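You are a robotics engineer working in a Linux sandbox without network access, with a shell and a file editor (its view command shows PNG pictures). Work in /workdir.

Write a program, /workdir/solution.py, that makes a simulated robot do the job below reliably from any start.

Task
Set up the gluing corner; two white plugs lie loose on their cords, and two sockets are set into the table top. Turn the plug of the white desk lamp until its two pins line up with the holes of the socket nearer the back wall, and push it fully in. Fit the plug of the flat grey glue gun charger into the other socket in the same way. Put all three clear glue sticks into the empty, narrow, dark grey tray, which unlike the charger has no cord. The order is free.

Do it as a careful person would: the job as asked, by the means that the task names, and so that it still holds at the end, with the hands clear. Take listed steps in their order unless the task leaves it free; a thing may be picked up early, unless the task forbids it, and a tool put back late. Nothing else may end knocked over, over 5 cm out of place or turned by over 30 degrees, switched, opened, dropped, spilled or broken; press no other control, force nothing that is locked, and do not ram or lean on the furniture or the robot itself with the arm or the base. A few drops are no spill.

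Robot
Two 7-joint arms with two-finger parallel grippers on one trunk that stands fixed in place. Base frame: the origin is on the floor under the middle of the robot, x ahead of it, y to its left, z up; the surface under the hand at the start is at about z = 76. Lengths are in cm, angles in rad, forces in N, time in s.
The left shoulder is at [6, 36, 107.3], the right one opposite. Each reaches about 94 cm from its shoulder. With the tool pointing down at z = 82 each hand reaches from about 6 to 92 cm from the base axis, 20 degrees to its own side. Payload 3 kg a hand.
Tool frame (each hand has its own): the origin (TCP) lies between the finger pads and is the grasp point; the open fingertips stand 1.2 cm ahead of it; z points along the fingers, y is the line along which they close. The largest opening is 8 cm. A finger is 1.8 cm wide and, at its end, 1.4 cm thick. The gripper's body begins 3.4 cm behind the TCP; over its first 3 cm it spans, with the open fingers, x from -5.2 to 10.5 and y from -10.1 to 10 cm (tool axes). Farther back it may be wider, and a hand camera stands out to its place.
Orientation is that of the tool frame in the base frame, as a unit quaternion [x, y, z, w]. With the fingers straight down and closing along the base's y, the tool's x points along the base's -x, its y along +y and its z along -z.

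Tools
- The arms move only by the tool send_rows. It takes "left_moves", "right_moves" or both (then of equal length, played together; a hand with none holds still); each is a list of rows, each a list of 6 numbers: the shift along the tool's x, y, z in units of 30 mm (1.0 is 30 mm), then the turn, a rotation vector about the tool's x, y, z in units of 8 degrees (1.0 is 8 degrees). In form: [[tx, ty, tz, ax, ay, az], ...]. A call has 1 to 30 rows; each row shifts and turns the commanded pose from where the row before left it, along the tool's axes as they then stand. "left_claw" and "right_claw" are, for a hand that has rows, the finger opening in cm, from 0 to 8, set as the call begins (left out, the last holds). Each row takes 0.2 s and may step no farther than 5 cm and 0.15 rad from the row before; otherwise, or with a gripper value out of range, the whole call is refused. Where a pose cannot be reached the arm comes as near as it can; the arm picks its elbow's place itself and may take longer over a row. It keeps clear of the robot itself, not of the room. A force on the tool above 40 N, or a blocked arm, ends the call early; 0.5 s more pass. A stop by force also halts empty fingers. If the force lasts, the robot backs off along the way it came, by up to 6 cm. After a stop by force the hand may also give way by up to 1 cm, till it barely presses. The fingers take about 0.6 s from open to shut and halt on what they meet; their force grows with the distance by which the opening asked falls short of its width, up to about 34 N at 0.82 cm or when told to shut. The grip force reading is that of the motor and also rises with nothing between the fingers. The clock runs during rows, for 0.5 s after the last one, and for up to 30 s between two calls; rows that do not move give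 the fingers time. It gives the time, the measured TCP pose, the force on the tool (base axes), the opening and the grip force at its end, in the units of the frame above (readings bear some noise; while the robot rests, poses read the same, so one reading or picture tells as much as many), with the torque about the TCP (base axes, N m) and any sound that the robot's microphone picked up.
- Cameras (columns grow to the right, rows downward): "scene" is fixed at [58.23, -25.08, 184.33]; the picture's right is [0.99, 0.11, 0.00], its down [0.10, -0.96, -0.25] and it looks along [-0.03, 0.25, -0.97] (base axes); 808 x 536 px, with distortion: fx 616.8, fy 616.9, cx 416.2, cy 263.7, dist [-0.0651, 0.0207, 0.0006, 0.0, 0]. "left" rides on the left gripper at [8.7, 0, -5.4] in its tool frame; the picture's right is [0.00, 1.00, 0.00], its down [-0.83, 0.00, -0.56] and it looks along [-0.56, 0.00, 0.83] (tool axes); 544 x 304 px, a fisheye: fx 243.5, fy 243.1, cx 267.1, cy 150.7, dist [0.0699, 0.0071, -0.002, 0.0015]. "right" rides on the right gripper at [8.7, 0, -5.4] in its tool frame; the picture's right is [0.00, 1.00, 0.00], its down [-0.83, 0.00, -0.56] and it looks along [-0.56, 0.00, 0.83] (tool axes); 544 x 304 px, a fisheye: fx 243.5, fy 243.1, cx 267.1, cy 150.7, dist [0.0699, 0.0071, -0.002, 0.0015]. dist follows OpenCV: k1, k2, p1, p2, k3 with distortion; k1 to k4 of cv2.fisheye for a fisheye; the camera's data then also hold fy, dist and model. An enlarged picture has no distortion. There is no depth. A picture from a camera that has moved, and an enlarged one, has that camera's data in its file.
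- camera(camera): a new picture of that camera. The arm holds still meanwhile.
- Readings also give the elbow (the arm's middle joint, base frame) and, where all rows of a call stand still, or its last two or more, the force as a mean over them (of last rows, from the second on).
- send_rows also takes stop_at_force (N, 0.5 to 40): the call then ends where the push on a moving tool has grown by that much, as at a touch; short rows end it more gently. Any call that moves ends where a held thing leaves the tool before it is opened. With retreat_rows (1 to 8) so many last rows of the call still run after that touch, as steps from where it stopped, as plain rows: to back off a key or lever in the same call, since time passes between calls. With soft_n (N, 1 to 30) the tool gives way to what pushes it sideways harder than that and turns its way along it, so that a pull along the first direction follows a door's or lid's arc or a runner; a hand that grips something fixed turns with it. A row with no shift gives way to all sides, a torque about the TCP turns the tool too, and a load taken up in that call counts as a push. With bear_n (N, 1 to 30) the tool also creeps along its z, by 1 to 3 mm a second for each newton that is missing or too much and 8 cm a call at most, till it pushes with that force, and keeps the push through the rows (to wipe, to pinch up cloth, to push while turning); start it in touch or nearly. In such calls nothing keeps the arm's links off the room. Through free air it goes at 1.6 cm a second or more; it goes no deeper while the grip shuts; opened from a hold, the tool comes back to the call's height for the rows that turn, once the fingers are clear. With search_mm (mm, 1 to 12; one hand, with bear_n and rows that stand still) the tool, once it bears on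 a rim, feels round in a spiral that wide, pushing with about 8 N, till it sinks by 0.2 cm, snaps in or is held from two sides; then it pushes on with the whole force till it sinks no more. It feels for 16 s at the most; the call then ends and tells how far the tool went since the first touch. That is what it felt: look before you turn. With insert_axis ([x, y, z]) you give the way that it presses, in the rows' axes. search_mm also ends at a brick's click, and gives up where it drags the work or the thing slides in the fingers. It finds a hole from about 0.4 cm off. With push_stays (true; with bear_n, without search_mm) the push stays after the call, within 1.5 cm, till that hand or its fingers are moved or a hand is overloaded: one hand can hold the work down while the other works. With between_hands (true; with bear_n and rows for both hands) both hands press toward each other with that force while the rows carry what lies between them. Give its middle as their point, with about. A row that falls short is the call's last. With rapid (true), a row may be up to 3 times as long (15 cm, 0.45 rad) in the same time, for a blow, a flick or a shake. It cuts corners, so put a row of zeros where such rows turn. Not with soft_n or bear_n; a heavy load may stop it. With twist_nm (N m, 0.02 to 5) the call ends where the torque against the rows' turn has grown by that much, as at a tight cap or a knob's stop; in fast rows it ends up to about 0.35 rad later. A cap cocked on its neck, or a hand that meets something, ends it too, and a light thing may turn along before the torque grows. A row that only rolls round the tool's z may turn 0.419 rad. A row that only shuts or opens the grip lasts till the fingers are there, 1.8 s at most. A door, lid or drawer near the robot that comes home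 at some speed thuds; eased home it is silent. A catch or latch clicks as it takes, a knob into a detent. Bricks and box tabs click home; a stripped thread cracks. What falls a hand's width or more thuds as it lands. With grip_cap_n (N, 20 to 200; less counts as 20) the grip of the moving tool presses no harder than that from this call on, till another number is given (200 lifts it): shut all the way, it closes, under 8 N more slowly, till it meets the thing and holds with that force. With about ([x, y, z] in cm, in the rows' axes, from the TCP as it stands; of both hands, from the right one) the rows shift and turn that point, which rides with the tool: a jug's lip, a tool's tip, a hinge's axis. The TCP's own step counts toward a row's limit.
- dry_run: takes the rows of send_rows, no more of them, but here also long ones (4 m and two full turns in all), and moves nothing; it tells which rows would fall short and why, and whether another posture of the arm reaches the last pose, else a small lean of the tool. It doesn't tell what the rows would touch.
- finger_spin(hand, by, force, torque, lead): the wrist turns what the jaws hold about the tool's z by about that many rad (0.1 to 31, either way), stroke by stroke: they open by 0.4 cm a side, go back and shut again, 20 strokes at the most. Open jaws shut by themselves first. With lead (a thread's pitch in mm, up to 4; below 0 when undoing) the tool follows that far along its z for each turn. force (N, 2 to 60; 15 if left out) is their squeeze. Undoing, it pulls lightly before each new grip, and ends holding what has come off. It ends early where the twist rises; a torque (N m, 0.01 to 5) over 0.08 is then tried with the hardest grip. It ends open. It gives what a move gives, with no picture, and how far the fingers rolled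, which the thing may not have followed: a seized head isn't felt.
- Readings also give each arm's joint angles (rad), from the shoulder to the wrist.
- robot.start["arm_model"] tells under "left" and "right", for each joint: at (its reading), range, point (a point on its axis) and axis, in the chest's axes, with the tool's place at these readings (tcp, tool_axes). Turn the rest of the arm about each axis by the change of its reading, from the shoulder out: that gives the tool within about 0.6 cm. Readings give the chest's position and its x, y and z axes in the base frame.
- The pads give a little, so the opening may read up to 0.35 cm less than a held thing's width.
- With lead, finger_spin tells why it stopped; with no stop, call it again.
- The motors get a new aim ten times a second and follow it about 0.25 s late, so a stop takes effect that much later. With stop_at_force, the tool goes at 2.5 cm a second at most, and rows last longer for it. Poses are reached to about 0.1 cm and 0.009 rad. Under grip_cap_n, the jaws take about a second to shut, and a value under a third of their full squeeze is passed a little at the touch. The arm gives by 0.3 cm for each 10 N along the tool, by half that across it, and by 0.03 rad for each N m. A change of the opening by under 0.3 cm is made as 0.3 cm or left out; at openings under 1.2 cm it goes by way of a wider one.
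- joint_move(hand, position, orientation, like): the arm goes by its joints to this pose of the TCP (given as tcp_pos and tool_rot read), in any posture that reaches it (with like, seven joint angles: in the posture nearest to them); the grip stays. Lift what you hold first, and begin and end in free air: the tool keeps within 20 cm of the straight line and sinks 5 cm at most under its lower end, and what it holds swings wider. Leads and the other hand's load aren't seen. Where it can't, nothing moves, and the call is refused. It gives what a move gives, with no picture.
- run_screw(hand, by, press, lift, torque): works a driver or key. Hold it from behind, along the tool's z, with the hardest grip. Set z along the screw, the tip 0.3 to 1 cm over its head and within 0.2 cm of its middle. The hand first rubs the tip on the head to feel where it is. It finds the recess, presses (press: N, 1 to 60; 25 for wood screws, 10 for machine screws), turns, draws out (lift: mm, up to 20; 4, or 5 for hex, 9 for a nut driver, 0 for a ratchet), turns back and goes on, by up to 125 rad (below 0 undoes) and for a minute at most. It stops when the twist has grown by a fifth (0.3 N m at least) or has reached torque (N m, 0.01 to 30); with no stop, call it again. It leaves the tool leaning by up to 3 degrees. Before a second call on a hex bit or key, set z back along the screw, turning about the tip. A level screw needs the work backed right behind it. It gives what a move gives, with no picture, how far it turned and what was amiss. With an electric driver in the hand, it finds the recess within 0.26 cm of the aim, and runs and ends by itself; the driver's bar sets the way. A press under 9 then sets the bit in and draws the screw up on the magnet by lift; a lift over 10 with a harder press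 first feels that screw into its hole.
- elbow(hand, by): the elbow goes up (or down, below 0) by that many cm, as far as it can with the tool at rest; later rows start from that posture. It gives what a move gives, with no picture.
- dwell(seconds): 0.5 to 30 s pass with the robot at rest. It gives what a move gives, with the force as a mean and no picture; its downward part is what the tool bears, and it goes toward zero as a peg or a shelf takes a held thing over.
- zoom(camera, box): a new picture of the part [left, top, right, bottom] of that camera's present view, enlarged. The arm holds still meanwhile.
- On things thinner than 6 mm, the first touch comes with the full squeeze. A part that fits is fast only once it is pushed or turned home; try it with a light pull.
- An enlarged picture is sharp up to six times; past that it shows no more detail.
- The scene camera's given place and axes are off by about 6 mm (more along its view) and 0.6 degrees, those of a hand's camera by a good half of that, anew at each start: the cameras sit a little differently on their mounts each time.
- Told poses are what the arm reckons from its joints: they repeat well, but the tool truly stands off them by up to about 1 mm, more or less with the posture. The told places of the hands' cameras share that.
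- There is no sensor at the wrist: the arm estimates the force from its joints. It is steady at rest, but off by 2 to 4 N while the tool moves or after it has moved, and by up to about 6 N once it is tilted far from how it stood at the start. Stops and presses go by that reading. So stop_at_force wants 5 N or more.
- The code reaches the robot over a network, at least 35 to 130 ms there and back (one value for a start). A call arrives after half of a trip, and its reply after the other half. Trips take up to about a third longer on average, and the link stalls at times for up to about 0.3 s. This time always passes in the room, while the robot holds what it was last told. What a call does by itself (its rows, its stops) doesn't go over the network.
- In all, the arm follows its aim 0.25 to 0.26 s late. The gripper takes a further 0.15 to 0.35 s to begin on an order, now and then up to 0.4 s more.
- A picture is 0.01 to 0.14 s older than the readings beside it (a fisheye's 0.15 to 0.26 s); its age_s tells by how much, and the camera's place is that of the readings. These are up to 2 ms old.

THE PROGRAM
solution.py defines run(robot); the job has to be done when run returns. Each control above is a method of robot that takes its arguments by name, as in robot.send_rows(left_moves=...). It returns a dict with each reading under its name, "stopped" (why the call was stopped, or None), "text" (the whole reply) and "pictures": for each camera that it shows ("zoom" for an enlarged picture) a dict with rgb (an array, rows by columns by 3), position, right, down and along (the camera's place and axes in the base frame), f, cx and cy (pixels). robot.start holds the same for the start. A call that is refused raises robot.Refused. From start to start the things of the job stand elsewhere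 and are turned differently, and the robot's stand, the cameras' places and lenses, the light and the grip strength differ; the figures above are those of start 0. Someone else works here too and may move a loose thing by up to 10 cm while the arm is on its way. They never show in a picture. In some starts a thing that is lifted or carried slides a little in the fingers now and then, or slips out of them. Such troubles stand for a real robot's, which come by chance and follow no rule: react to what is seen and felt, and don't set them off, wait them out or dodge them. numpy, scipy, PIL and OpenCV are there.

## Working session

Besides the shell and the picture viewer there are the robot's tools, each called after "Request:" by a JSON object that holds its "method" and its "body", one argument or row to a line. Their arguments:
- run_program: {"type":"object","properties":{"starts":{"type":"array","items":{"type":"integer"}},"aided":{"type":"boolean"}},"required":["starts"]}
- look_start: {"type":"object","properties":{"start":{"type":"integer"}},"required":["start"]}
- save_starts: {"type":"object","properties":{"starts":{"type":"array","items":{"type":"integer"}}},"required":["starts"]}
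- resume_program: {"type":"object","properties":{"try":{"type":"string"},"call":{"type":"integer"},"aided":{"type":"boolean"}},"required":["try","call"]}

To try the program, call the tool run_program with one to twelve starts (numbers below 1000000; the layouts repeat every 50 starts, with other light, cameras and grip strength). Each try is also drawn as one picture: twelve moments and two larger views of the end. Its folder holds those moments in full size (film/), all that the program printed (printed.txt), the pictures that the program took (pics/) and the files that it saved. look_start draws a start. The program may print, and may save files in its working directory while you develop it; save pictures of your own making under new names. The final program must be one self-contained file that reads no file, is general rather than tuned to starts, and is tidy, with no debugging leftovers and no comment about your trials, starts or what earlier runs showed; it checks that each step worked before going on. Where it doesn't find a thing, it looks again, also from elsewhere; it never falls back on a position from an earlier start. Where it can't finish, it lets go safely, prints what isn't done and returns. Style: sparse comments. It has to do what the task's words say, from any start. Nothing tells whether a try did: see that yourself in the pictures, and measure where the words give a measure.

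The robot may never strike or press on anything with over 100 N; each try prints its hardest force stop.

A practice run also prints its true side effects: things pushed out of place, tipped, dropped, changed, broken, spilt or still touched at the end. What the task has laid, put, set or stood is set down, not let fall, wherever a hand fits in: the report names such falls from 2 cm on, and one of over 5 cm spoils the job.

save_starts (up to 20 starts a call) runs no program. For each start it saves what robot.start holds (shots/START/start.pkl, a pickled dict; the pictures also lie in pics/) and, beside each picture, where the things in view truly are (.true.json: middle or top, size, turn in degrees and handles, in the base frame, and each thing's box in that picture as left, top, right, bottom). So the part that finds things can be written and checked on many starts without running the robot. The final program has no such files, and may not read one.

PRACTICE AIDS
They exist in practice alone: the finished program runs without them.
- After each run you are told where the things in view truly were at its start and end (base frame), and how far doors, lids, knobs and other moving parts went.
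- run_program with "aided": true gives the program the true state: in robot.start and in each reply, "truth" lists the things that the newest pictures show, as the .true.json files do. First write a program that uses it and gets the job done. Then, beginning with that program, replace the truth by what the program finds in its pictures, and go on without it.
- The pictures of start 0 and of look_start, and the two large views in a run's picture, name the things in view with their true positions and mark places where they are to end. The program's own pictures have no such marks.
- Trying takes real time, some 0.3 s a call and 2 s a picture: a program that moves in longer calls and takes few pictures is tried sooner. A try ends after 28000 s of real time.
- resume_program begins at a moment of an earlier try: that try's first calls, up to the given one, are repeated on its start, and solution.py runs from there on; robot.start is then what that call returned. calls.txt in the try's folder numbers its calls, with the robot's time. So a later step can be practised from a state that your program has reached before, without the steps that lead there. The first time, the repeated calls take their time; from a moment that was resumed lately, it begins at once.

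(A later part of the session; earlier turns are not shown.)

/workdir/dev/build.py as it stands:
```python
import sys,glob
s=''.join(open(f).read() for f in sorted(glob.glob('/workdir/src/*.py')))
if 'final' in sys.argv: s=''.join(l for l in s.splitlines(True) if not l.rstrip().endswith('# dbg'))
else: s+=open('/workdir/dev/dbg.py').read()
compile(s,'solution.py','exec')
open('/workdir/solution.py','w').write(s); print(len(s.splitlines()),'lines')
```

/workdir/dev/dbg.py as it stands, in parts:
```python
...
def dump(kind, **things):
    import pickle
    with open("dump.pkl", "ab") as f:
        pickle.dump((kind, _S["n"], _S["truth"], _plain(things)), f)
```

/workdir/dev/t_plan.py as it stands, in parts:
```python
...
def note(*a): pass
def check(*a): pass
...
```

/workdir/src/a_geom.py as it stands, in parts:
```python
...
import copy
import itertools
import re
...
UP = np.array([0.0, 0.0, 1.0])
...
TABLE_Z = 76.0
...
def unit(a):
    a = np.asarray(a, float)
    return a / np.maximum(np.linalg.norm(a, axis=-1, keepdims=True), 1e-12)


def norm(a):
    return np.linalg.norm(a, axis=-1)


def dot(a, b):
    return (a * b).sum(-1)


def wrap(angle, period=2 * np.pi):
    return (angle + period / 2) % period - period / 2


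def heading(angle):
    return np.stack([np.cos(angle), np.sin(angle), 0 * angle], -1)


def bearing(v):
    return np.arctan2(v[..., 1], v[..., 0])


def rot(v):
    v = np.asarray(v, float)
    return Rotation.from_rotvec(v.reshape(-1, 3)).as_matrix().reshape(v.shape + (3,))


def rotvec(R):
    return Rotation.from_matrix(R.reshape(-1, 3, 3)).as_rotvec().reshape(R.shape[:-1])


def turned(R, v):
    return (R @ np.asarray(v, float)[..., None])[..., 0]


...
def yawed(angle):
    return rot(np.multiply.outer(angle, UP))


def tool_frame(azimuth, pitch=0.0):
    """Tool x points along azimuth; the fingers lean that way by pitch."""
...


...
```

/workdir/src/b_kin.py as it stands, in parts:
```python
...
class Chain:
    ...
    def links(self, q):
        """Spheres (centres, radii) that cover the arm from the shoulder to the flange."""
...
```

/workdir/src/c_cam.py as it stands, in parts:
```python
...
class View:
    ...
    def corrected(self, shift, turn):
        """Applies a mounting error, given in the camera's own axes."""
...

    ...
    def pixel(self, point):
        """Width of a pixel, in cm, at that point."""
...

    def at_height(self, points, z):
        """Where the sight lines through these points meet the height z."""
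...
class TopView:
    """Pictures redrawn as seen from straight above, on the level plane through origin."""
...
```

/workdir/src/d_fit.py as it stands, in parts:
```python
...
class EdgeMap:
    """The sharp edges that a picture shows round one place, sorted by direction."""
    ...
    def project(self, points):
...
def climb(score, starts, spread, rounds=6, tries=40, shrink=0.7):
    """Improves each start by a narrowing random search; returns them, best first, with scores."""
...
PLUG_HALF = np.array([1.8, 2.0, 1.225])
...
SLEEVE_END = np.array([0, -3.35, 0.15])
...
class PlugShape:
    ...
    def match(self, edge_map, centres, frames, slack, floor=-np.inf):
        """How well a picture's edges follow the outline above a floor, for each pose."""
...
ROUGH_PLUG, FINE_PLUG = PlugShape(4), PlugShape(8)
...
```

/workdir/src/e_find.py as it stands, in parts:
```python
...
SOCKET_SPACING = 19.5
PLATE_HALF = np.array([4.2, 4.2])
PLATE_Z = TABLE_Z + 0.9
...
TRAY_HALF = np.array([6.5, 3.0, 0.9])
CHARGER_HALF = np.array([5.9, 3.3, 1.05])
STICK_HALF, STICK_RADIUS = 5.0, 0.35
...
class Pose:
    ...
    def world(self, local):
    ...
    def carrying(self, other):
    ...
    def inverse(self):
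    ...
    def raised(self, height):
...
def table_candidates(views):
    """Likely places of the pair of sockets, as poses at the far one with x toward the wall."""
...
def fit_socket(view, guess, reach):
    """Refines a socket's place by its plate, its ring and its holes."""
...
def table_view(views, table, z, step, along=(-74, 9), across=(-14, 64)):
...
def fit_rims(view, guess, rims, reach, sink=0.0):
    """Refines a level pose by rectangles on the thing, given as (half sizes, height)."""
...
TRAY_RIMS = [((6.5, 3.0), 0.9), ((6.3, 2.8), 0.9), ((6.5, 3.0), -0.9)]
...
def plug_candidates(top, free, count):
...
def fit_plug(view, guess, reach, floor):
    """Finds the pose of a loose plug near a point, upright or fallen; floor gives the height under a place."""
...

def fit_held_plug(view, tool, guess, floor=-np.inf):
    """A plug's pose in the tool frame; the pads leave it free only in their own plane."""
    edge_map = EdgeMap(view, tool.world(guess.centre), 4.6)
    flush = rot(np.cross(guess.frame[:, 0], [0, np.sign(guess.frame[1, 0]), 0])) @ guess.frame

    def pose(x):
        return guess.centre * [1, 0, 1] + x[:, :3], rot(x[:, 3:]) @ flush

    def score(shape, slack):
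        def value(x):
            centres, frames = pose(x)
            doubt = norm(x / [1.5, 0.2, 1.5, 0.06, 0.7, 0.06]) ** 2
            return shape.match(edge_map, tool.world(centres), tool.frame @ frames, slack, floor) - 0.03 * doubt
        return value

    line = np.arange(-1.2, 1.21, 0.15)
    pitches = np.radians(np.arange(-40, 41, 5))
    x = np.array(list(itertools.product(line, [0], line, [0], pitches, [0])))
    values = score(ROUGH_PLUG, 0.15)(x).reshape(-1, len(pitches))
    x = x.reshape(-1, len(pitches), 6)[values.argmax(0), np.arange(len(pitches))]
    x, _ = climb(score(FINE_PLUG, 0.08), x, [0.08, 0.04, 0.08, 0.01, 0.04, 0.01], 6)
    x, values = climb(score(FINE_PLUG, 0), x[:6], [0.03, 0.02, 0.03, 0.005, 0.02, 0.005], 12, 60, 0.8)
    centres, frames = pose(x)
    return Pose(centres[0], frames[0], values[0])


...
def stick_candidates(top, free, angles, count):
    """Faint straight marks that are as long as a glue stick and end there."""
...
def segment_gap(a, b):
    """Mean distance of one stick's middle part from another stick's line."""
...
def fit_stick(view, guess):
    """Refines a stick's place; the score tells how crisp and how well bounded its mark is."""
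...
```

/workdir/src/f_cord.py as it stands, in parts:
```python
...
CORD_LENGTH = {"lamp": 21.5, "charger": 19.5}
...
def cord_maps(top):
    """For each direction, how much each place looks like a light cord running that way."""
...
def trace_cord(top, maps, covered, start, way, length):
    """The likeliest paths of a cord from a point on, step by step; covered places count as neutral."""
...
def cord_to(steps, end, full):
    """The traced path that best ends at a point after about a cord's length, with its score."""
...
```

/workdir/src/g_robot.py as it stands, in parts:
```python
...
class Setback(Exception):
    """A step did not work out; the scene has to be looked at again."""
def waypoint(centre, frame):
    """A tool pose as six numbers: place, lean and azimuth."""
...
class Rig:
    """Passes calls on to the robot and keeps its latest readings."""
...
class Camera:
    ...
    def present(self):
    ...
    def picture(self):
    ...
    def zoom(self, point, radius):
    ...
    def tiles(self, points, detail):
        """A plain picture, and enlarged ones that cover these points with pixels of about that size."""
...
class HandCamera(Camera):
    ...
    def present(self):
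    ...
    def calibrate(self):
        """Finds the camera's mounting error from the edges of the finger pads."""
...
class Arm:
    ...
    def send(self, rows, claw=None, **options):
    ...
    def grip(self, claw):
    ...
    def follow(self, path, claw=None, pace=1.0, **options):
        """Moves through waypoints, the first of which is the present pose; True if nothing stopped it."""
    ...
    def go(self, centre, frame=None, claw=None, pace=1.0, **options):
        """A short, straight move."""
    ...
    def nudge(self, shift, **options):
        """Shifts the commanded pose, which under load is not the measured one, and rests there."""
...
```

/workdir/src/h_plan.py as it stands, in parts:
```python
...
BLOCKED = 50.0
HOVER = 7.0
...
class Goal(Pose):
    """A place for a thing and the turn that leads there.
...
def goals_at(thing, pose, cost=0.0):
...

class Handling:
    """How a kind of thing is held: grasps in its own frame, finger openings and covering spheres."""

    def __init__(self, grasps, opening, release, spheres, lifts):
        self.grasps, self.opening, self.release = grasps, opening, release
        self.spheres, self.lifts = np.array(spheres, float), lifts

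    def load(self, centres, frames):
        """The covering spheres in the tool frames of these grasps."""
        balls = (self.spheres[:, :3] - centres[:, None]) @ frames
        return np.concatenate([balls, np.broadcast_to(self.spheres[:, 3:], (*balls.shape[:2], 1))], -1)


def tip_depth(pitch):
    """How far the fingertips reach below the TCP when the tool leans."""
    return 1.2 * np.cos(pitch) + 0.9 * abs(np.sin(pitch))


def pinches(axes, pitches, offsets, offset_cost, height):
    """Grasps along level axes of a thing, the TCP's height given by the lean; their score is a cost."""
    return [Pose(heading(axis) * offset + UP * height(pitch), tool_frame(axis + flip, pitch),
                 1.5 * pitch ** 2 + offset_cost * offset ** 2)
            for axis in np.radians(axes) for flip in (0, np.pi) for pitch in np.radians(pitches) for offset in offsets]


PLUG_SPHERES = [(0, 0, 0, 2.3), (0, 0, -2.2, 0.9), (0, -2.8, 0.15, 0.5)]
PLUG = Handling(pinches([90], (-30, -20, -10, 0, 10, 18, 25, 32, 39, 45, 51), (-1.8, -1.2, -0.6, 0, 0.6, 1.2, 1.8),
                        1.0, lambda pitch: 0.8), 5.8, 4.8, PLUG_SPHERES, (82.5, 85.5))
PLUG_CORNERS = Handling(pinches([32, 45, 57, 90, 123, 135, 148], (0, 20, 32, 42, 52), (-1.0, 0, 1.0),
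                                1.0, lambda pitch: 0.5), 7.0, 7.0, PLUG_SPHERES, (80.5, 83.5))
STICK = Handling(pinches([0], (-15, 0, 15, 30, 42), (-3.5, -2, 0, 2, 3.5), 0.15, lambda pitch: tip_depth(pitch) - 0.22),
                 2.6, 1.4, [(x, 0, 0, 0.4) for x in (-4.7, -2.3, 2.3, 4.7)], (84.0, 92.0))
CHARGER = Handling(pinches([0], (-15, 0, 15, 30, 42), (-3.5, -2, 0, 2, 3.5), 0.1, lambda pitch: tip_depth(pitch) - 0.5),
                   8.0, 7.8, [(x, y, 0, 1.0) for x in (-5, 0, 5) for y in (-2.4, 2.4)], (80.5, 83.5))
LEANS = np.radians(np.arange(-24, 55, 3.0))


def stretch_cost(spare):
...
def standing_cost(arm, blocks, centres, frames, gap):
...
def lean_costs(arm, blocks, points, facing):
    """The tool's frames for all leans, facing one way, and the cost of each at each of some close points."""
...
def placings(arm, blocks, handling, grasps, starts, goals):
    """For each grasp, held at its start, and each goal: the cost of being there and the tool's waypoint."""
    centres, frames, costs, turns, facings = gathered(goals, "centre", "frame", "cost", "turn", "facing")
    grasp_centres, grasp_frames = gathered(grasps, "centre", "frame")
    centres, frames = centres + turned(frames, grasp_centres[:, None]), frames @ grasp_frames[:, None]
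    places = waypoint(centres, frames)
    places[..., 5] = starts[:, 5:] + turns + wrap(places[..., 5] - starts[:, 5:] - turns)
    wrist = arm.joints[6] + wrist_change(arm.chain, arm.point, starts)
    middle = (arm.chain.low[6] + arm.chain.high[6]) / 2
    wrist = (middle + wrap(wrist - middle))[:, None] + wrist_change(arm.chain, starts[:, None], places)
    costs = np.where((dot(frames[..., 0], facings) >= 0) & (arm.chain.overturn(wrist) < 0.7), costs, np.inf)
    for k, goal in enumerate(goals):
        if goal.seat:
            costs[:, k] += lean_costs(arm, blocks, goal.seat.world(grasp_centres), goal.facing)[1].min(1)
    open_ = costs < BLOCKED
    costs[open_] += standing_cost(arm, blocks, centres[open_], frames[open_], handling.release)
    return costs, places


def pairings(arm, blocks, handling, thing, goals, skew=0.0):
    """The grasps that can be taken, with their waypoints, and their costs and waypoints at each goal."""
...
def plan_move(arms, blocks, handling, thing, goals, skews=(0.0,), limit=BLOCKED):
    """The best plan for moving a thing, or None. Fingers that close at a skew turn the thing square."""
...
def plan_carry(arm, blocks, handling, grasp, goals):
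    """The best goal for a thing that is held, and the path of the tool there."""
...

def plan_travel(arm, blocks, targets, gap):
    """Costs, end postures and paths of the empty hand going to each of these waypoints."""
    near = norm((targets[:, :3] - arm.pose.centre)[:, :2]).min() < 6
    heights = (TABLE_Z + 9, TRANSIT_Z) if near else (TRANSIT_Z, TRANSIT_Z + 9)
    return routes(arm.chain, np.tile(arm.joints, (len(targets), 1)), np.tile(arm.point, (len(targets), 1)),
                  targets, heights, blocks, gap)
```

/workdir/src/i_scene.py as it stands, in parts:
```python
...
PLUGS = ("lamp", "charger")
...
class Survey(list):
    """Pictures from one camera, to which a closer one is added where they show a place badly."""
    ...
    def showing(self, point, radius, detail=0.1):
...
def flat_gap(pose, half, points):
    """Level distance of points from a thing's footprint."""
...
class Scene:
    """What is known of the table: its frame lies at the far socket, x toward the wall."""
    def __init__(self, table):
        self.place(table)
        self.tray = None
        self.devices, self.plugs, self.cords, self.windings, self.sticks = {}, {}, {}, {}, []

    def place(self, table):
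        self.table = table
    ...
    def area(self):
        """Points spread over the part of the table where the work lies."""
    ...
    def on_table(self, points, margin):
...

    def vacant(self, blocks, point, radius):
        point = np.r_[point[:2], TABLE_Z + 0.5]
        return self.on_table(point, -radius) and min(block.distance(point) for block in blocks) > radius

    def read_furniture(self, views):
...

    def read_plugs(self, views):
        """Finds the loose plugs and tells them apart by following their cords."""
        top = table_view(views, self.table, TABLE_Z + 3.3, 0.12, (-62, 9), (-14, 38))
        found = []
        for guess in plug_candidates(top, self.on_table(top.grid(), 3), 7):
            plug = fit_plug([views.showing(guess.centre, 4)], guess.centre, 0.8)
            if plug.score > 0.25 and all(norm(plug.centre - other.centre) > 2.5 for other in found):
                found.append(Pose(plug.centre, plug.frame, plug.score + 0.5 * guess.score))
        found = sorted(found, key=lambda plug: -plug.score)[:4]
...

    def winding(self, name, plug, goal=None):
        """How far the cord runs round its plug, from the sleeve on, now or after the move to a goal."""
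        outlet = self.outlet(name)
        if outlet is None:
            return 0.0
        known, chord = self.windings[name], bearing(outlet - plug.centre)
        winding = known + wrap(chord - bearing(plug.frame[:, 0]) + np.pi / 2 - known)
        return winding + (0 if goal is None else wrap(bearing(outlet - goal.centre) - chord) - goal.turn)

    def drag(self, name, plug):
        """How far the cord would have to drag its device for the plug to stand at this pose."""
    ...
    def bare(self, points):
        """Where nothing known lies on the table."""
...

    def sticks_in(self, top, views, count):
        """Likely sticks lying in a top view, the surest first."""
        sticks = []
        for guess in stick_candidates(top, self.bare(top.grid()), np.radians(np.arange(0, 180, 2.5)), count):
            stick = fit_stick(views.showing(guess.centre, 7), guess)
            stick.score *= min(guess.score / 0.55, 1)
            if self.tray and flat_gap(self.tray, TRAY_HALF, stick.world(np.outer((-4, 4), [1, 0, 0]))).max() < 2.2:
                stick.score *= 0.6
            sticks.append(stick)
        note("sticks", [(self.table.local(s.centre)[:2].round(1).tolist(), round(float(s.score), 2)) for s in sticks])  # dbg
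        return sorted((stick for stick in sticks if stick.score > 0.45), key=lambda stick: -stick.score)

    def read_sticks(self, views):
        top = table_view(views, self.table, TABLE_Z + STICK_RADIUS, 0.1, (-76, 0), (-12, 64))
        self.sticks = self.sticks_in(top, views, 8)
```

```bash
cd /workdir && python3 - <<'EOF'
s=open('src/h_plan.py').read()
a=s.index('class Handling:'); b=s.index('LEANS = ')
s=s[:a]+'''class Handling:
    """How a kind of thing is held: grasps in its own frame, finger openings, covering spheres, carrying heights."""

    def __init__(self, grasps, opening, release, spheres, lifts):
        self.grasps, self.opening, self.release = grasps, opening, release
        self.spheres, self.lifts = np.array(spheres, float), lifts

    def load(self, centres, frames):
        """The covering spheres in the tool frames of these grasps."""
        balls = (self.spheres[:, :3] - centres[:, None]) @ frames
        return np.concatenate([balls, np.broadcast_to(self.spheres[:, 3:], (*balls.shape[:2], 1))], -1)


def tip_depth(pitch):
    """How far the fingertips reach below the TCP when the tool leans."""
    return 1.2 * np.cos(pitch) + 0.9 * abs(np.sin(pitch))


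def pinches(axes, pitches, offsets, offset_cost, height):
    """Grasps along level axes of a thing, the TCP's height given by lean and offset; their score is a cost."""
    return [Pose(heading(axis) * offset + UP * height(pitch, offset), tool_frame(axis + flip, pitch),
                 1.5 * pitch ** 2 + offset_cost * abs(offset) ** 3)
            for axis in np.radians(axes) for flip in (0, np.pi) for pitch in np.radians(pitches) for offset in offsets]


PLUG_SPHERES = [(0, 0, 0, 2.3), (0, 0, -2.2, 0.9), (0, -2.8, 0.15, 0.5)]
PLUG = Handling(pinches([90], (-30, -20, -10, 0, 10, 18, 25, 32, 39, 45, 51), (-1.5, -1.1, -0.6, 0, 0.6, 1.1, 1.5),
                        1.5, lambda pitch, offset: 0.7 - 0.25 * abs(offset)), 5.8, 4.8, PLUG_SPHERES, (82.5, 85.5))
PLUG_CORNERS = Handling(pinches([32, 45, 57, 90, 123, 135, 148], (0, 20, 32, 42, 52), (-1.0, 0, 1.0),
                                1.0, lambda pitch, offset: 0.4), 7.0, 7.0, PLUG_SPHERES, (80.5, 83.5))
STICK = Handling(pinches([0], (-15, 0, 15, 30, 42), (-3.5, -2, 0, 2, 3.5), 0.06,
                         lambda pitch, offset: tip_depth(pitch) - 0.22),
                 2.6, 1.2, [(x, 0, 0, 0.4) for x in (-4.7, -2.3, 2.3, 4.7)], (81.3, 85.0, 92.0))
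CHARGER = Handling(pinches([0], (-15, 0, 15, 30, 42), (-3.5, -2, 0, 2, 3.5), 0.04,
                           lambda pitch, offset: tip_depth(pitch) - 0.5),
                   8.0, 7.8, [(x, y, 0, 1.0) for x in (-5, 0, 5) for y in (-2.4, 2.4)], (80.5, 83.5))
'''+s[b:]
s=s.replace('''    costs[open_] += standing_cost(arm, blocks, centres[open_], frames[open_], handling.release)
''','''    costs[open_] += standing_cost(arm, blocks, centres[open_] + 0.4 * UP, frames[open_], handling.release)
''')
s=s.replace('''def plan_travel(''','''def plan_press(arm, blocks, point):
    """The tool's pose with its shut fingertips on a point, and the place of their lowest edge in its frame."""
    azimuths, leans = (part.ravel() for part in np.meshgrid(np.arange(24) * np.pi / 12, np.radians(np.arange(-20, 61, 10))))
    frames, tips = tool_frame(azimuths, leans), np.stack([-0.8 * np.sign(leans), 0 * leans, 0 * leans + 1.2], -1)
    centres = point - turned(frames, tips)
    costs = leans ** 2 + standing_cost(arm, blocks, centres - 0.5 * UP, frames, 0.0)
    k = np.argsort(costs)[:40]
    costs = costs[k] + plan_travel(arm, blocks, waypoint(centres[k] + 3 * UP, frames[k]), 0.0)[0]
    best = k[costs.argmin()]
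    return (Pose(centres[best], frames[best]), tips[best]) if costs.min() < BLOCKED else (None, None)


def plan_travel(''')
open('src/h_plan.py','w').write(s)

s=open('src/i_scene.py').read()
s=s.replace('''        self.devices, self.plugs, self.cords, self.windings, self.sticks = {}, {}, {}, {}, []
''','''        self.devices, self.plugs, self.cords, self.windings, self.sticks = {}, {}, {}, {}, []
        self.seated, self.mirages = set(), []
''')
s=s.replace('''    def vacant(self''','''    def floor(self, points):
        """The height of what a plug would stand on at these places."""
        plates = np.min([flat_gap(socket, PLATE_HALF, points) for socket in self.sockets.values()], 0)
        return np.where(plates < 0, PLATE_Z, TABLE_Z)

    def doubt(self, thing):
        """How often a closer look has shown nothing at this thing's place."""
        return sum(norm((thing.centre - place)[:2]) < 2.5 for place in self.mirages)

    def vacant(self''')
a=s.index('    def read_plugs('); b=s.index('    def winding(')
s=s[:a]+'''    def plugs_in(self, views):
        """What looks like a plug in the overhead pictures; a seated one is given its seat's pose."""
        top = table_view(views, self.table, TABLE_Z + 3.3, 0.12, (-62, 9), (-14, 38))
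        found = []
        for name in list(self.seated):
            seat = self.plugs[name]
            if plug_match(views.showing(seat.centre, 4), seat) > 0.25:
                found.append(Pose(seat.centre, seat.frame, 1.0))
            else:
                self.seated.remove(name)
        for guess in plug_candidates(top, self.on_table(top.grid(), 3), 7):
            if all(norm((guess.centre - other.centre)[:2]) > 2.5 for other in found):
                plug = fit_plug(views.showing(guess.centre, 4), guess.centre, 0.8, self.floor)
                if plug.score > 0.25 and all(norm(plug.centre - other.centre) > 2.5 for other in found):
                    found.append(Pose(plug.centre, plug.frame, plug.score + 0.5 * guess.score - 0.15 * self.doubt(plug)))
        found = sorted(found, key=lambda plug: -plug.score)[:4]
        return [plug for plug in found if plug.score > found[0].score - 0.45]

    def read_plugs(self, views):
        """Finds the plugs and tells them apart by following their cords."""
        found = self.plugs_in(views)
        top = table_view(views, self.table, TABLE_Z + 1, 0.08, (-66, 9), (-14, 40))
        maps, grid = cord_maps(top), top.grid()
        covered = ~self.on_table(grid, -0.5)
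        if "charger" in self.devices:
            covered |= flat_gap(self.devices["charger"], CHARGER_HALF, grid) < 0.4
        for plug in found:
            covered |= flat_gap(plug, PLUG_HALF, views[0].at_height(grid, plug.centre[2])) < 0.6
        options = {name: [(-21.0, None, None)] for name in PLUGS}
        for plug in found:
            steps = trace_cord(top, maps, covered, plug.world(SLEEVE_END), -plug.frame[:, 1], 25)
            for name in PLUGS:
                outlet = self.outlet(name)
                score, path = (-10.0, np.zeros((0, 3))) if outlet is None else cord_to(
                    steps, views[0].at_height(outlet, top.origin[2]), CORD_LENGTH[name])
                score = max(score, -15) + 25 * (min(plug.score, 0.95) - 0.85) - 5 * max(self.drag(name, plug) - 5, 0)
                if name in self.plugs and norm((plug.centre - self.plugs[name].centre)[:2]) < 2.5:
                    score += 100 if name in self.seated else 3
                options[name].append((score, plug, path))
        note("plugs", [(self.table.local(p.centre)[:2].round().tolist(), round(p.score, 2), round(a[0], 1), round(b[0], 1), len(a[2]) / 2, len(b[2]) / 2) for p, a, b in zip(found, options["lamp"][1:], options["charger"][1:])])  # dbg
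        pair = max((pair for pair in itertools.product(*options.values())
                    if pair[0][1] is None or pair[0][1] is not pair[1][1]), key=lambda pair: pair[0][0] + pair[1][0])
        self.plugs = {name: plug for name, (_, plug, _) in zip(PLUGS, pair) if plug}
        self.cords = {name: path for name, (_, plug, path) in zip(PLUGS, pair) if plug}
        for name, plug in self.plugs.items():
            way = np.concatenate([[-plug.frame[:, 1]], self.cords[name] - plug.centre])
            self.windings[name] = wrap(np.diff(bearing(way))).sum()
        note("windings", {k: round(np.degrees(w)) for k, w in self.windings.items()})  # dbg

'''+s[b:]
a=s.index('    def sticks_in(')
s=s[:a]+'''    def sticks_in(self, top, views, count):
        """Likely sticks lying in a top view, the surest first."""
        sticks = []
        for guess in stick_candidates(top, self.bare(top.grid()), np.radians(np.arange(0, 180, 2.5)), count):
            stick = fit_stick(views.showing(guess.centre, 7), guess)
            line = stick.world(np.outer(np.arange(-4, 5), [1, 0, 0]))
            stick.score *= min(guess.score / 0.55, 1) * min(self.bare(line).mean() + 0.35, 1) * 0.7 ** self.doubt(stick)
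            if self.tray and flat_gap(self.tray, TRAY_HALF, line).max() < 2.2:
                stick.score *= 0.6
            sticks.append(stick)
        note("sticks", [(self.table.local(s.centre)[:2].round(1).tolist(), round(float(s.score), 2)) for s in sticks])  # dbg
        return sorted((stick for stick in sticks if stick.score > 0.45), key=lambda stick: -stick.score)

    def read_sticks(self, views):
        top = table_view(views, self.table, TABLE_Z + STICK_RADIUS, 0.1, (-76, -24), (-12, 64))
        self.sticks = self.sticks_in(top, views, 8)

'''
open('src/i_scene.py','w').write(s)

s=open('src/e_find.py').read()
s=s.replace('''def fit_held_plug(''','''def plug_match(view, plug):
    """How well a picture shows a plug at about this pose."""
    edge_map = EdgeMap(view, plug.centre, 5.0)
    score = lambda x: FINE_PLUG.match(edge_map, plug.centre + x * [1, 1, 0], np.tile(plug.frame, (len(x), 1, 1)),
                                      0.06, PLATE_Z)
    return climb(score, np.zeros(3), 0.2)[1][0]


def fit_held_plug(''')
open('src/e_find.py','w').write(s)
EOF
cat > src/j_job.py <<'EOF'
# ---------------------------------------------------------------- the job

SEATED = np.array([0, 0, PLUG_HALF[2]])
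PIN_LENGTH = 1.85
PIN_ENDS = np.array([0, 0, -2.875])
AT_EDGE = np.array([-4.75, 0, -0.45])
STICK_COUNT = 3


def tool_error(arm, target):
    return norm(arm.pose.centre - target.centre), norm(rotvec(arm.pose.frame.T @ target.frame))


def squared(plug):
    """The plug without a roll that is too small to be measured."""
    x = plug.frame[:, 0]
    roll = np.clip(np.arcsin(x[2]), -0.12, 0.12)
    return Pose(plug.centre, rot(unit(np.cross(UP, x)) * roll) @ plug.frame, plug.score)


class Load:
    """A thing in a hand: its pose in the tool frame, and where it was picked up."""

    def __init__(self, plan, held, blocks):
        self.arm, self.handling, self.held, self.blocks = plan.arm, plan.handling, held, blocks
        self.origin, self.wrist = self.pose, self.arm.joints[6]

    @property
    def pose(self):
        return self.arm.pose.carrying(self.held)

    def tool_at(self, pose):
        return pose.carrying(self.held.inverse())

    def route(self, goals):
        goal, path = plan_carry(self.arm, self.blocks, self.handling, self.held.inverse(), goals)
        if not goal:
            raise Setback("the thing cannot be carried there in this grasp")
        return goal, path

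    def carry(self, path, height, shift=0.0):
        """Follows a planned path, but ends above its goal."""
        path = path.copy()
        path[-1, :3] += height * UP + shift
        path[-2, :2], path[-2, 2] = path[-1, :2], max(path[-2:, 2])
        if not self.arm.follow(path, pace=0.6):
            raise Setback("the thing slipped or was held back")


class Job:
    def __init__(self, robot):
        self.rig = Rig(robot)
        self.scene = self.load = None
        self.stowed, self.failures = 0, collections.Counter()

    # -- getting about

    def travel(self, arm, target, claw=None, without=()):
        gap = arm.gap if claw is None else claw
        costs, _, paths = plan_travel(arm, self.scene.blocks(*without), waypoint(target.centre, target.frame)[None], gap)
        note("travel", arm.name, target.centre, costs[0])  # dbg
        if costs[0] >= BLOCKED:
            raise Setback("there is no clear way for the arm")
        if not arm.follow(paths[0], claw):
            raise Setback("the arm met something on its way")

    def park(self, arm):
        """Takes an arm to a place where it hides little from the overhead camera."""
        spots = [(40, 48, 106), (30, 56, 106), (42, 34, 108), (24, 62, 104), (48, 58, 108), (32, 40, 108)]
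        targets = np.array([(x, arm.side * y, z, 0, 0, np.pi + arm.side * 0.26) for x, y, z in spots])
        costs, joints, paths = plan_travel(arm, self.scene.blocks(), targets, arm.gap)
        centres, radii = arm.chain.links(joints)
        centres = np.concatenate([centres, targets[:, None, :3] + 6 * UP], 1)
        eye = self.rig.overhead.wide.position
        rays = unit(self.scene.area() - eye)
        offside = norm(np.cross((centres - eye)[:, :, None], rays))
        hidden = (offside < np.r_[radii + 1, 11][:, None]).any(1).mean(1)
        best = (costs + 60 * hidden + 0.1 * np.arange(len(spots))).argmin()
        if costs[best] > 5 or hidden[best] > 0.02: note("park", arm.name, best, costs, hidden)  # dbg
        if norm(targets[best, :3] - arm.pose.centre) > 1.5:
            arm.follow(paths[best])

    def settle(self, arm, target):
        for _ in range(2):
            if norm(arm.pose.centre - target.centre) > 0.08 or tool_error(arm, target)[1] > 0.015:
                arm.go(target.centre, target.frame, pace=0.5)

    # -- looking

    def find_table(self):
        camera = self.rig.overhead
        for attempt in range(3):
            for guess in table_candidates([camera.picture()])[:1 + attempt]:
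                view = camera.zoom(guess.world([-SOCKET_SPACING / 2, 0, 0]), 17)
                far, near = (fit_socket(view, socket, 1.2) for socket in Scene(guess).sockets.values())
                note("table", guess.score, far.score, near.score)  # dbg
                if min(far.score, near.score) > 0.25 and far.score + near.score > 0.85:
                    self.scene = Scene(Pose(far.centre, yawed(bearing(far.centre - near.centre))))
                    return
            for arm in self.rig.arms:
                arm.go([38 - 4 * attempt, arm.side * (46 + 8 * attempt), 108])
        raise Setback("the sockets cannot be seen")

    def measure_sockets(self):
        """Places the sockets by the hand camera, and corrects the overhead camera by them."""
        arm, scene = self.rig.arms[0], self.scene
        middle = scene.table.world([-SOCKET_SPACING / 2, 0, 0])
        out = bearing(middle - arm.chain.shoulder)
        self.travel(arm, Pose(middle - 9 * heading(out) + 18 * UP, tool_frame(out + np.pi, -0.35)), 6.0)
        arm.camera.calibrate()
        found = [fit_socket(arm.camera.zoom(socket.centre, 8), socket, 3.0) for socket in scene.sockets.values()]
        note("sockets", [s.score for s in found])  # dbg
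        check("socket", found[0].centre), check("socket", found[1].centre)  # dbg
        if min(socket.score for socket in found) < 0.3:
            return
        camera = self.rig.overhead
        seen = camera.present().project([socket.centre for socket in scene.sockets.values()])
        real = np.array([socket.centre for socket in found])
        scale = np.array([0.6, 0.6, 1.0, 0.01, 0.01, 0.01])

        def misfit(x):
            view = camera.wide.corrected(*np.split(x * scale, 2))
            return np.r_[(view.project(real) - seen).ravel() * view.pixel(middle) / 0.1, x]

        camera.shift, camera.turn = np.split(optimize.least_squares(misfit, np.zeros(6)).x * scale, 2)
        frame = yawed(bearing(real[0] - real[1]))
        scene.place(Pose(real.mean(0) + frame[:, 0] * SOCKET_SPACING / 2, frame))

    def survey(self):
        for arm in self.rig.arms:
            self.park(arm)
        camera = self.rig.overhead
        views = Survey(camera, camera.tiles(self.scene.area(), 0.08))
        self.scene.read_furniture(views)
        self.scene.read_plugs(views)
        for name, plug in self.scene.plugs.items(): check(name + " plug", plug.world([0, 0, -0.925]), plug.frame)  # dbg
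        if self.stowed < STICK_COUNT:
            self.scene.read_sticks(views)
        dump("survey", views=list(views), scene=self.scene)  # dbg

    def look_at_plug(self, arm, plug):
        arm.camera.calibrate()
        view = arm.camera.zoom(plug.centre, 6)
        dump("plug", view=view, plug=plug, scene=self.scene)  # dbg
        found = fit_plug(view, plug.centre, 1.6, self.scene.floor)
        note("plug seen", found.centre - plug.centre, found.score, np.degrees(found.tilt))  # dbg
        check("plug", found.world([0, 0, -0.925]), found.frame)  # dbg
        if found.score < 0.3:
            self.scene.mirages.append(plug.centre)
            raise Setback("the plug is not where it was")
        return squared(found)

    def look_at_held_plug(self):
        arm, held = self.load.arm, self.load.held
        if not 3.1 < arm.gap < 3.9:
            raise Setback("the plug is not squarely in the fingers")
        view = arm.camera.zoom(self.load.pose.centre, 3.8)
        floor = float(self.scene.floor(self.load.pose.centre)) + 0.1
        dump("held", view=view, tool=arm.pose, held=held, floor=floor, gap=arm.gap)  # dbg
        self.load.held = fit_held_plug(view, arm.pose, held, floor)
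        note("held", self.load.held.centre, "was", held.centre, np.degrees(rotvec(self.load.held.frame @ held.frame.T)), self.load.held.score)  # dbg
        check("plug", self.load.pose.world([0, 0, -0.925]), self.load.pose.frame)  # dbg

    def look_at_stick(self, arm, stick):
        arm.camera.calibrate()
        views = Survey(None, [arm.camera.zoom(stick.centre, 10)])
        dump("stick", view=views[0], stick=stick, scene=self.scene)  # dbg
        top = TopView(views, stick.centre, 0.0, (-11, 11), (-11, 11), 0.1)
        found = [other for other in self.scene.sticks_in(top, views, 3) if segment_gap(other, stick) < 2]
        if not found:
            self.scene.mirages.append(stick.centre)
            raise Setback("the glue stick is not where it was")
        check("stick", found[0].centre, found[0].frame)  # dbg
        return found[0]

    # -- handling

    def take(self, thing, choose, look, without=()):
        """Goes over a thing, looks at it again and grasps it; returns the plan."""
        looked = False
        for _ in range(4):
            plan = choose(thing)
            if plan is None:
                raise Setback("no grasp was found")
            arm, tool = plan.arm, thing.carrying(plan.grasp)
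            tool.frame = yawed(plan.skew) @ tool.frame
            note("plan", arm.name, plan.cost, "grasp", plan.grasp.centre, np.degrees(np.arcsin(plan.grasp.frame[2, 0])), "skew", np.degrees(plan.skew), "goal", self.scene.table.local(plan.goal.centre), "turn", np.degrees(plan.goal.turn))  # dbg
            shift, turn = tool_error(arm, tool.raised(HOVER))
            if looked and shift < 3 and turn < 0.5:
                break
            for other in self.rig.arms:
                if other is not arm and other.pose.centre[2] < TABLE_Z + 27:
                    self.park(other)
            self.travel(arm, tool.raised(HOVER), plan.handling.opening, without)
            thing, looked = look(arm, thing), True
        else:
            raise Setback("the thing keeps moving")
        arm.go(tool.centre + 3 * UP, tool.frame, plan.handling.opening)
        reached = arm.go(tool.centre, tool.frame, pace=0.4, stop_at_force=12)
        if not reached and arm.pose.centre[2] > tool.centre[2] + 0.5:
            raise Setback("the fingers came down on something")
        arm.grip(0)
        self.load = Load(plan, arm.pose.inverse().carrying(tool.carrying(plan.grasp.inverse())),
                         self.scene.blocks(*without))
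        return plan

    def let_go(self):
        load, self.load = self.load, None
        load.arm.grip(load.handling.release)
        load.arm.go(load.arm.pose.centre + HOVER * UP, pace=0.5)

    def set_down(self, goals):
        """Leaves the thing in hand on the table, at the best of some places."""
        _, path = self.load.route(goals)
        self.load.carry(path, 0.8)
        self.load.arm.go(path[-1, :3], pace=0.3, stop_at_force=10)
        self.let_go()

    def recover(self):
        """Puts back what a hand still holds, and lifts the hands off the table."""
        load = self.load
        if load and load.arm.gap > 0.25:
            arm = load.arm
            if norm(load.pose.centre - load.origin.centre) > 0.5:
                back = min(goals_at(load.pose, load.origin), key=lambda goal: abs(arm.joints[6] - load.wrist - goal.turn))
                try:
                    return self.set_down([back])
                except Setback:
                    arm.go(arm.pose.centre + (load.origin.centre - load.pose.centre)[2] * UP, pace=0.3, stop_at_force=10)
            self.let_go()
        self.load = None
        for arm in self.rig.arms:
            if arm.pose.centre[2] < TABLE_Z + 8:
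                arm.go(arm.pose.centre + HOVER * UP, pace=0.5)

    # -- plugs

    def plug_goals(self, name, plug):
        """The plug's seats in its socket, and the places at the plate's edge where it can be pivoted."""
        scene, goals = self.scene, []
        socket = scene.sockets[name]
        outward, across, _ = socket.frame.T
        for quarter in (np.pi / 2, -np.pi / 2):
            seated = Pose(socket.world(SEATED), socket.frame @ yawed(quarter))
            for seat in goals_at(plug, seated, 0.4 * scene.drag(name, seated)):
                seat.cost += 2.5 * max(abs(scene.winding(name, plug, seat)) - 1.9, 0) ** 2
                goals.append(seat)
                for facing, pitch in itertools.product((outward, -outward), (0.25, 0.52)):
                    frame = rot(-across * pitch) @ seated.frame
                    edge = Pose(socket.world(AT_EDGE) - frame @ PIN_ENDS, frame)
                    goals.append(Goal(edge, seat.cost + 2.5, seat.turn, seat, facing))
        return goals

    def handier_goals(self, arm, blocks, name, plug):
        """Places near a plug where it can be grasped squarely, even if its cord draws it part of the way back."""
        shifts = [np.zeros(3)] + [far * heading(way) for far in (3, 6, 9) for way in np.arange(8) * np.pi / 4]
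        moves = sorted(itertools.product(shifts, np.radians(np.arange(-90, 91, 30))),
                       key=lambda move: norm(move[0]) + 4 * abs(move[1]))
        goals = []
        for shift, turn in moves:
            poses = [Pose(plug.centre + share * shift, yawed(share * turn) @ plug.frame) for share in (0.55, 1)]
            if self.scene.drag(name, poses[1]) > 1 or not self.scene.vacant(blocks, poses[1].centre, 3.0):
                continue
            costs = []
            for pose in poses:
                if sum(costs) < BLOCKED:
                    costs.append(pairings(arm, blocks, PLUG, pose, self.plug_goals(name, pose))[2].min(initial=np.inf))
            if sum(costs) < BLOCKED:
                goals.append(Goal(poses[1], np.mean(costs) + 0.3 * norm(shift) + abs(turn) + 8, turn))
                if len(goals) == 24:
                    break
        return goals

    def plan_plug(self, blocks, name, plug):
        arms = self.rig.arms[:1]
        plan = plan_move(arms, blocks, PLUG, plug, self.plug_goals(name, plug), np.radians([0, -11, 11, -22, 22]))
        if plan and plan.cost < 22:
            return plan
        goals = self.handier_goals(arms[0], blocks, name, plug)
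        return goals and plan_move(arms, blocks, PLUG_CORNERS, plug, goals, limit=plan.cost if plan else BLOCKED) or plan

    def connect(self, name):
        """Takes a plug to its socket and pushes it home."""
        scene, own = self.scene, (name + " plug",)
        blocks = scene.blocks(*own)
        plan = self.take(squared(scene.plugs[name]), lambda plug: self.plan_plug(blocks, name, plug),
                         self.look_at_plug, own)
        arm, load = plan.arm, self.load
        if plan.handling is PLUG_CORNERS:
            return self.set_down([plan.goal])
        self.look_at_held_plug()
        if norm(load.held.centre) > 2.2:
            raise Setback("the fingers hold the plug too near its edge")
        arm.go(arm.pose.centre + 2.5 * UP, pace=0.5)
        for _ in range(5):
            self.look_at_held_plug()
            goal, path = load.route(self.plug_goals(name, load.pose))
            scene.windings[name] = scene.winding(name, load.pose, goal)
            note("winding", np.degrees(scene.windings[name]), "pivot" if goal.seat else "seat", "drag", scene.drag(name, goal))  # dbg
            if goal.seat:
                self.pivot(scene.sockets[name], goal, path)
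                continue
            seat = self.align(scene.sockets[name], goal, path)
            snapped, depth = self.insert(seat)
            if snapped or depth > 0.5:
                self.let_go()
                scene.plugs[name] = seat.raised(0 if snapped else PIN_LENGTH - depth)
                if not snapped:
                    self.press(arm, name, seat)
                scene.plugs[name] = seat
                scene.seated.add(name)
                return
            arm.go(arm.pose.centre + 3 * UP, pace=0.3)
        raise Setback("the pins do not find the holes")

    def pivot(self, socket, goal, path):
        """Turns the plug in the fingers: the plate's edge holds its pins back while the hand moves over them."""
        load, arm = self.load, self.load.arm
        load.carry(path, 2)
        self.look_at_held_plug()
        grasp = load.held.inverse()
        start, upright = goal.carrying(grasp), goal.seat.frame
        frames, costs = lean_costs(arm, load.blocks, goal.seat.world([grasp.centre]), goal.facing)
        end = frames[costs.argmin()]
        arm.go(start.centre, start.frame, pace=0.3)
        arm.nudge(np.zeros(3)); rest = arm.force  # dbg
        shares = np.linspace(0, 1, 7)[:, None]
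        plugs = rot(shares * rotvec(upright @ goal.frame.T)) @ goal.frame
        pins = goal.world(PIN_ENDS) + np.minimum(3 * shares, 1) * 0.7 * socket.frame[:, 0]
        path = waypoint(pins + plugs @ (grasp.centre - PIN_ENDS),
                        rot(shares * rotvec(end @ start.frame.T)) @ start.frame)
        path = np.concatenate([[arm.point], path])
        path[:, 5] = np.unwrap(path[:, 5])
        arm.follow(path, pace=0.3)
        arm.nudge(np.zeros(3)); note("pivoted", arm.force - rest, arm.pose.centre - path[-1, :3], "lean", np.degrees(np.arcsin([start.frame[2, 0], end[2, 0]])))  # dbg
        load.held = arm.pose.inverse().carrying(Pose(arm.pose.centre - upright @ grasp.centre, upright))
        arm.go(arm.pose.centre - 1.0 * socket.frame[:, 0], pace=0.3)
        arm.go(arm.pose.centre + 3 * UP, pace=0.5)

    def align(self, socket, seat, path):
        """Brings the pins just over the holes, as the hand camera sees both; returns the seat."""
        load, arm = self.load, self.load.arm
        lens = load.tool_at(seat).world(arm.camera.place) - seat.centre
        ahead, lift = unit(lens * [1, 1, 0]), 5.0
        shadow = max(dot(lens, ahead) + (2 - dot(lens, ahead)) * (lens[2] + lift + 1.2) / (lens[2] + z) for z in (-1.2, 1.2))
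        load.carry(path, lift, -ahead * np.clip(shadow + 2.7, 0, 5))
        view = arm.camera.zoom(socket.centre, 5.5)
        dump("socket", view=view, socket=socket)  # dbg
        found = fit_socket(view, socket, 0.8)
        note("socket seen", found.centre - socket.centre, np.degrees(rotvec(found.frame @ socket.frame.T))[2], found.score)  # dbg
        check("socket", found.centre)  # dbg
        if found.score > 0.3:
            seat = Pose(found.world(SEATED), seat.frame)
        for height in (1.5, 0.5):
            self.look_at_held_plug()
            target = load.tool_at(seat).raised(PIN_LENGTH + height)
            arm.go(target.centre, target.frame, pace=0.4)
        self.settle(arm, target)
        return seat

    def push(self, arm, rest, limit):
        """Pushes down up to a force, giving way sideways, and eases off again; True if something snapped in."""
        snapped = False
        for _ in range(14):
            push = arm.force - rest
            if snapped or push[2] > limit:
                break
            reply = arm.nudge(np.clip(push / 40, -0.25, 0.25) * [1, 1, 0] - UP * np.clip((36 - push[2]) / 30, 0.1, 0.4))
            snapped = "snap" in reply["text"]
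            note("push", arm.pose.centre[2], arm.force - rest, snapped)  # dbg
        for _ in range(6):
            push = arm.force - rest
            if norm(push) < 6:
                break
            arm.nudge(np.clip(push / [40, 40, 25], -0.8, 0.8))
        return snapped

    def insert(self, seat):
        """Feels the pins into the holes and pushes; returns whether the plug snapped in, and how deep it is."""
        load, arm = self.load, self.load.arm
        depth = lambda: seat.centre[2] + PIN_LENGTH - load.pose.centre[2]
        arm.nudge(np.zeros(3))
        rest = arm.force
        arm.go(arm.pose.centre - 1.5 * UP, pace=0.1, stop_at_force=10)
        note("touch", depth(), arm.force - rest)  # dbg
        snapped = False
        if depth() < 0.45:
            reply = arm.send(np.zeros((2, 6)), bear_n=12, search_mm=5, insert_axis=(-UP @ arm.pose.frame).tolist())
            snapped = "snap" in reply["text"]
            note("search", depth(), arm.force - rest)  # dbg
        straight = abs(load.held.inverse().centre[1]) < 0.9
        snapped = self.push(arm, rest, 0 if snapped or depth() < 0.35 else 33 if straight else 14) or snapped
        self.look_at_held_plug()
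        note("end", depth(), arm.force - rest, snapped)  # dbg
        return snapped, depth()

    def press(self, arm, name, seat):
        """Pushes a plug that stands in its holes home with the shut fingertips."""
        own, top = (name + " plug",), seat.world(SEATED)
        tool, tip = plan_press(arm, self.scene.blocks(*own), top)
        if not tool:
            raise Setback("the top of the plug is out of reach")
        note("press lean", np.degrees(tool.tilt) - 180)  # dbg
        self.travel(arm, tool.raised(4), 0.0)
        arm.camera.zoom(top, 4); check("plug", top)  # dbg
        self.settle(arm, tool.raised(PIN_LENGTH + 0.3))
        arm.nudge(np.zeros(3))
        rest = arm.force
        arm.go(tool.centre, pace=0.1, stop_at_force=10)
        note("press touch", arm.pose.world(tip) - top, arm.force - rest)  # dbg
        snapped = self.push(arm, rest, 33)
        proud = arm.pose.world(tip)[2] - top[2]
        note("pressed", arm.pose.world(tip) - top, snapped)  # dbg
        arm.go(arm.pose.centre + HOVER * UP, pace=0.5)
        arm.camera.zoom(top, 4); check("plug", top)  # dbg
        if not snapped and proud > 0.2:
            raise Setback("the plug does not go fully in")

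    # -- glue sticks

    def tray_goals(self, stick):
        tray = self.scene.tray
        local = [0, (-0.7, 0.7, 0)[self.stowed % 3], -0.3 + 0.75 * (self.stowed > 0)]
        return [goal for turn in (0, np.pi) for goal in goals_at(stick, Pose(tray.world(local), tray.frame @ yawed(turn)))]

    def stow(self, stick):
        scene = self.scene
        blocks = scene.blocks("tray")
        choose = lambda stick: plan_move(self.rig.arms, blocks, STICK, stick, self.tray_goals(stick))
        arm = self.take(stick, choose, self.look_at_stick, ("tray",)).arm
        load = self.load
        if not 0.25 < arm.gap < 1.0:
            raise Setback("the glue stick is not in the fingers")
        load.held.centre[1] = 0
        goal, path = load.route(self.tray_goals(load.pose))
        load.carry(path, 3.5)
        view = arm.camera.zoom(scene.tray.centre, 11)
        dump("tray", view=view, tray=scene.tray, tool=arm.pose, held=load.held, scene=scene)  # dbg
        tray = fit_rims(view, scene.tray, TRAY_RIMS, 1.5)
        note("tray", tray.centre - scene.tray.centre, tray.score, arm.gap)  # dbg
        check("tray", tray.centre, tray.frame)  # dbg
        check("stick", load.pose.centre, load.pose.frame)  # dbg
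        target = load.tool_at(tray.carrying(scene.tray.inverse().carrying(goal)))
        scene.tray = tray
        self.settle(arm, target.raised(2.5))
        arm.go(target.centre, target.frame, pace=0.3, stop_at_force=10)
        self.let_go()
        dump("stowed", view=arm.camera.zoom(scene.tray.centre, 9), tray=tray, tool=arm.pose)  # dbg
        self.stowed += 1

    def stow_sticks(self):
        for stick in self.scene.sticks[:STICK_COUNT - self.stowed]:
            self.stow(stick)

    # -- the whole job

    def hindrance(self, name):
        """How much the other plug and its cord are in this one's way."""
        scene = self.scene
        points = [point for other in scene.plugs if other != name and other not in scene.seated
                  for point in (scene.plugs[other].centre, *scene.cords[other])]
        gaps = [norm((np.array(points) - place.centre)[:, :2]).min() if points else np.inf
                for place in (scene.sockets[name], scene.plugs[name])]
        return 0.8 * (gaps[0] < 3.5) + 0.5 * (gaps[1] < 3.5)

    def steps(self):
        """What can be done next, each with its rank and name."""
        scene = self.scene
        if self.stowed < STICK_COUNT and scene.sticks and scene.tray:
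            yield 0.0, "sticks", self.stow_sticks
        for k, name in enumerate(PLUGS):
            if name in scene.plugs and name not in scene.seated:
                yield 0.1 + 0.1 * k + self.hindrance(name), name, functools.partial(self.connect, name)

    def undone(self):
        left = [f"the {name}'s plug is not in its socket" for name in PLUGS if name not in self.scene.seated]
        return left + ["not all glue sticks are in the tray"] * (self.stowed < STICK_COUNT)

    def work(self):
        self.find_table()
        self.measure_sockets()
        self.survey()
        for _ in range(14):
            steps = [(rank + 0.6 * self.failures[name], name, act) for rank, name, act in self.steps()
                     if self.failures[name] < 3]
            if not steps:
                break
            _, name, act = min(steps)
            note("STEP", name)  # dbg
            try:
                act()
            except Setback as setback:
                print(f"Setback ({name}): {setback}")
                note("SETBACK", setback)  # dbg
                self.failures[name] += 1
                self.recover()
            self.survey()
        dump("final", view=self.rig.overhead.zoom(self.scene.tray.centre, 8), tray=self.scene.tray)  # dbg
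        for line in self.undone():
            print("Not done:", line)


def run(robot):
    Job(robot).work()
EOF
sed -i 's/^import itertools$/import functools\nimport itertools/' src/a_geom.py; python3 dev/build.py; cd dev; OMP_NUM_THREADS=1 timeout 550 python3 t_plan.py 0 1 2 3 4 5 7 8 9 10 12 14 20 21 24 29 43 46 49
```

```text
2112 lines
0 5.9 pitch -10 off -0.6 turn 70 W -120>-98 drag 0 PIVOT | 0.9 pitch 10 off 0.0 turn 106 W 24>-42 drag 0  1s
1 NONE | 2.7 pitch 18 off 0.0 turn 238 W 89>-36 drag 0  2s
2 15.9 pitch 42 off -0.7 turn 59 W -5>-100 drag 0  FETCH [-6.  7.] | 1.5 pitch 10 off 0.0 turn -11 W 0>0 drag 0  2s
3 0.9 pitch -10 off -0.6 turn -8 W -10>101 drag 0  | NONE 5s
4 8.8 pitch 25 off 1.1 turn 55 W 126>83 drag 0 PIVOT | 0.7 pitch -10 off 0.0 turn 20 W 23>-43 drag 0  1s
5 6.5 pitch 45 off -1.1 turn 13 W -95>-78 drag 0  | 0.6 pitch 0 off 0.0 turn -76 W 0>0 drag 0  1s
7 2.3 pitch -29 off 0.0 turn -109 W -35>101 drag 0  | 13.7 pitch 42 off 0.0 turn -59 W 0>0 drag 0  FETCH [-22.  19.] 2s
8 9.5 pitch 45 off -0.6 turn 6 W -50>-78 drag 0  skew 22 | 1.2 pitch 32 off 0.0 turn -82 W 0>0 drag 0  1s
9 13.7 pitch 51 off 0.6 turn -72 W 51>101 drag 0  skew -22 | 2.4 pitch 0 off 0.0 turn 17 W 159>1 drag 5  1s
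10 11.6 pitch 18 off 1.1 turn 58 W 32>83 drag 0 PIVOT | 5.3 pitch 0 off 0.0 turn 101 W -16>-44 drag 11  1s
12 6.7 pitch 45 off -1.1 turn -36 W -143>-78 drag 0  | 5.4 pitch 18 off 0.0 turn 109 W 161>172 drag 3  2s
14 5.5 pitch -10 off 0.6 turn 115 W 115>81 drag 0 PIVOT | 0.9 pitch 0 off 0.0 turn 111 W 8>-43 drag 0  1s
20 7.4 pitch 39 off -0.6 turn 66 W -40>-78 drag 0  skew 11 | 0.6 pitch 0 off 0.0 turn 61 W 0>0 drag 0  1s
21 4.6 pitch -10 off 0.0 turn 80 W -100>-98 drag 0 PIVOT | 0.7 pitch 10 off 0.0 turn 82 W 41>-57 drag 0  1s
24 4.2 pitch -10 off 0.0 turn 131 W 119>81 drag 0 PIVOT | 2.1 pitch 10 off 0.0 turn 218 W 156>-42 drag 0  1s
29 16.5 pitch 45 off -1.5 turn 284 W 159>-78 drag 0  skew -11 | 0.4 pitch -10 off 0.0 turn -11 W -31>-43 drag 0  1s
43 8.3 pitch -10 off 0.6 turn 84 W 99>81 drag 0 PIVOT | 3.8 pitch 18 off 0.0 turn 68 W 166>68 drag 0  skew 11 2s
46 10.3 pitch -10 off -1.1 turn 104 W -27>-98 drag 0 PIVOT | 0.5 pitch 0 off 0.0 turn 32 W -62>-32 drag 0  2s
49 21.7 pitch 19 off 0.0 turn -29 W 157>199 drag 0  FETCH [-17.  19.] | 0.8 pitch 0 off 0.0 turn 98 W 70>-43 drag 0  4s
```

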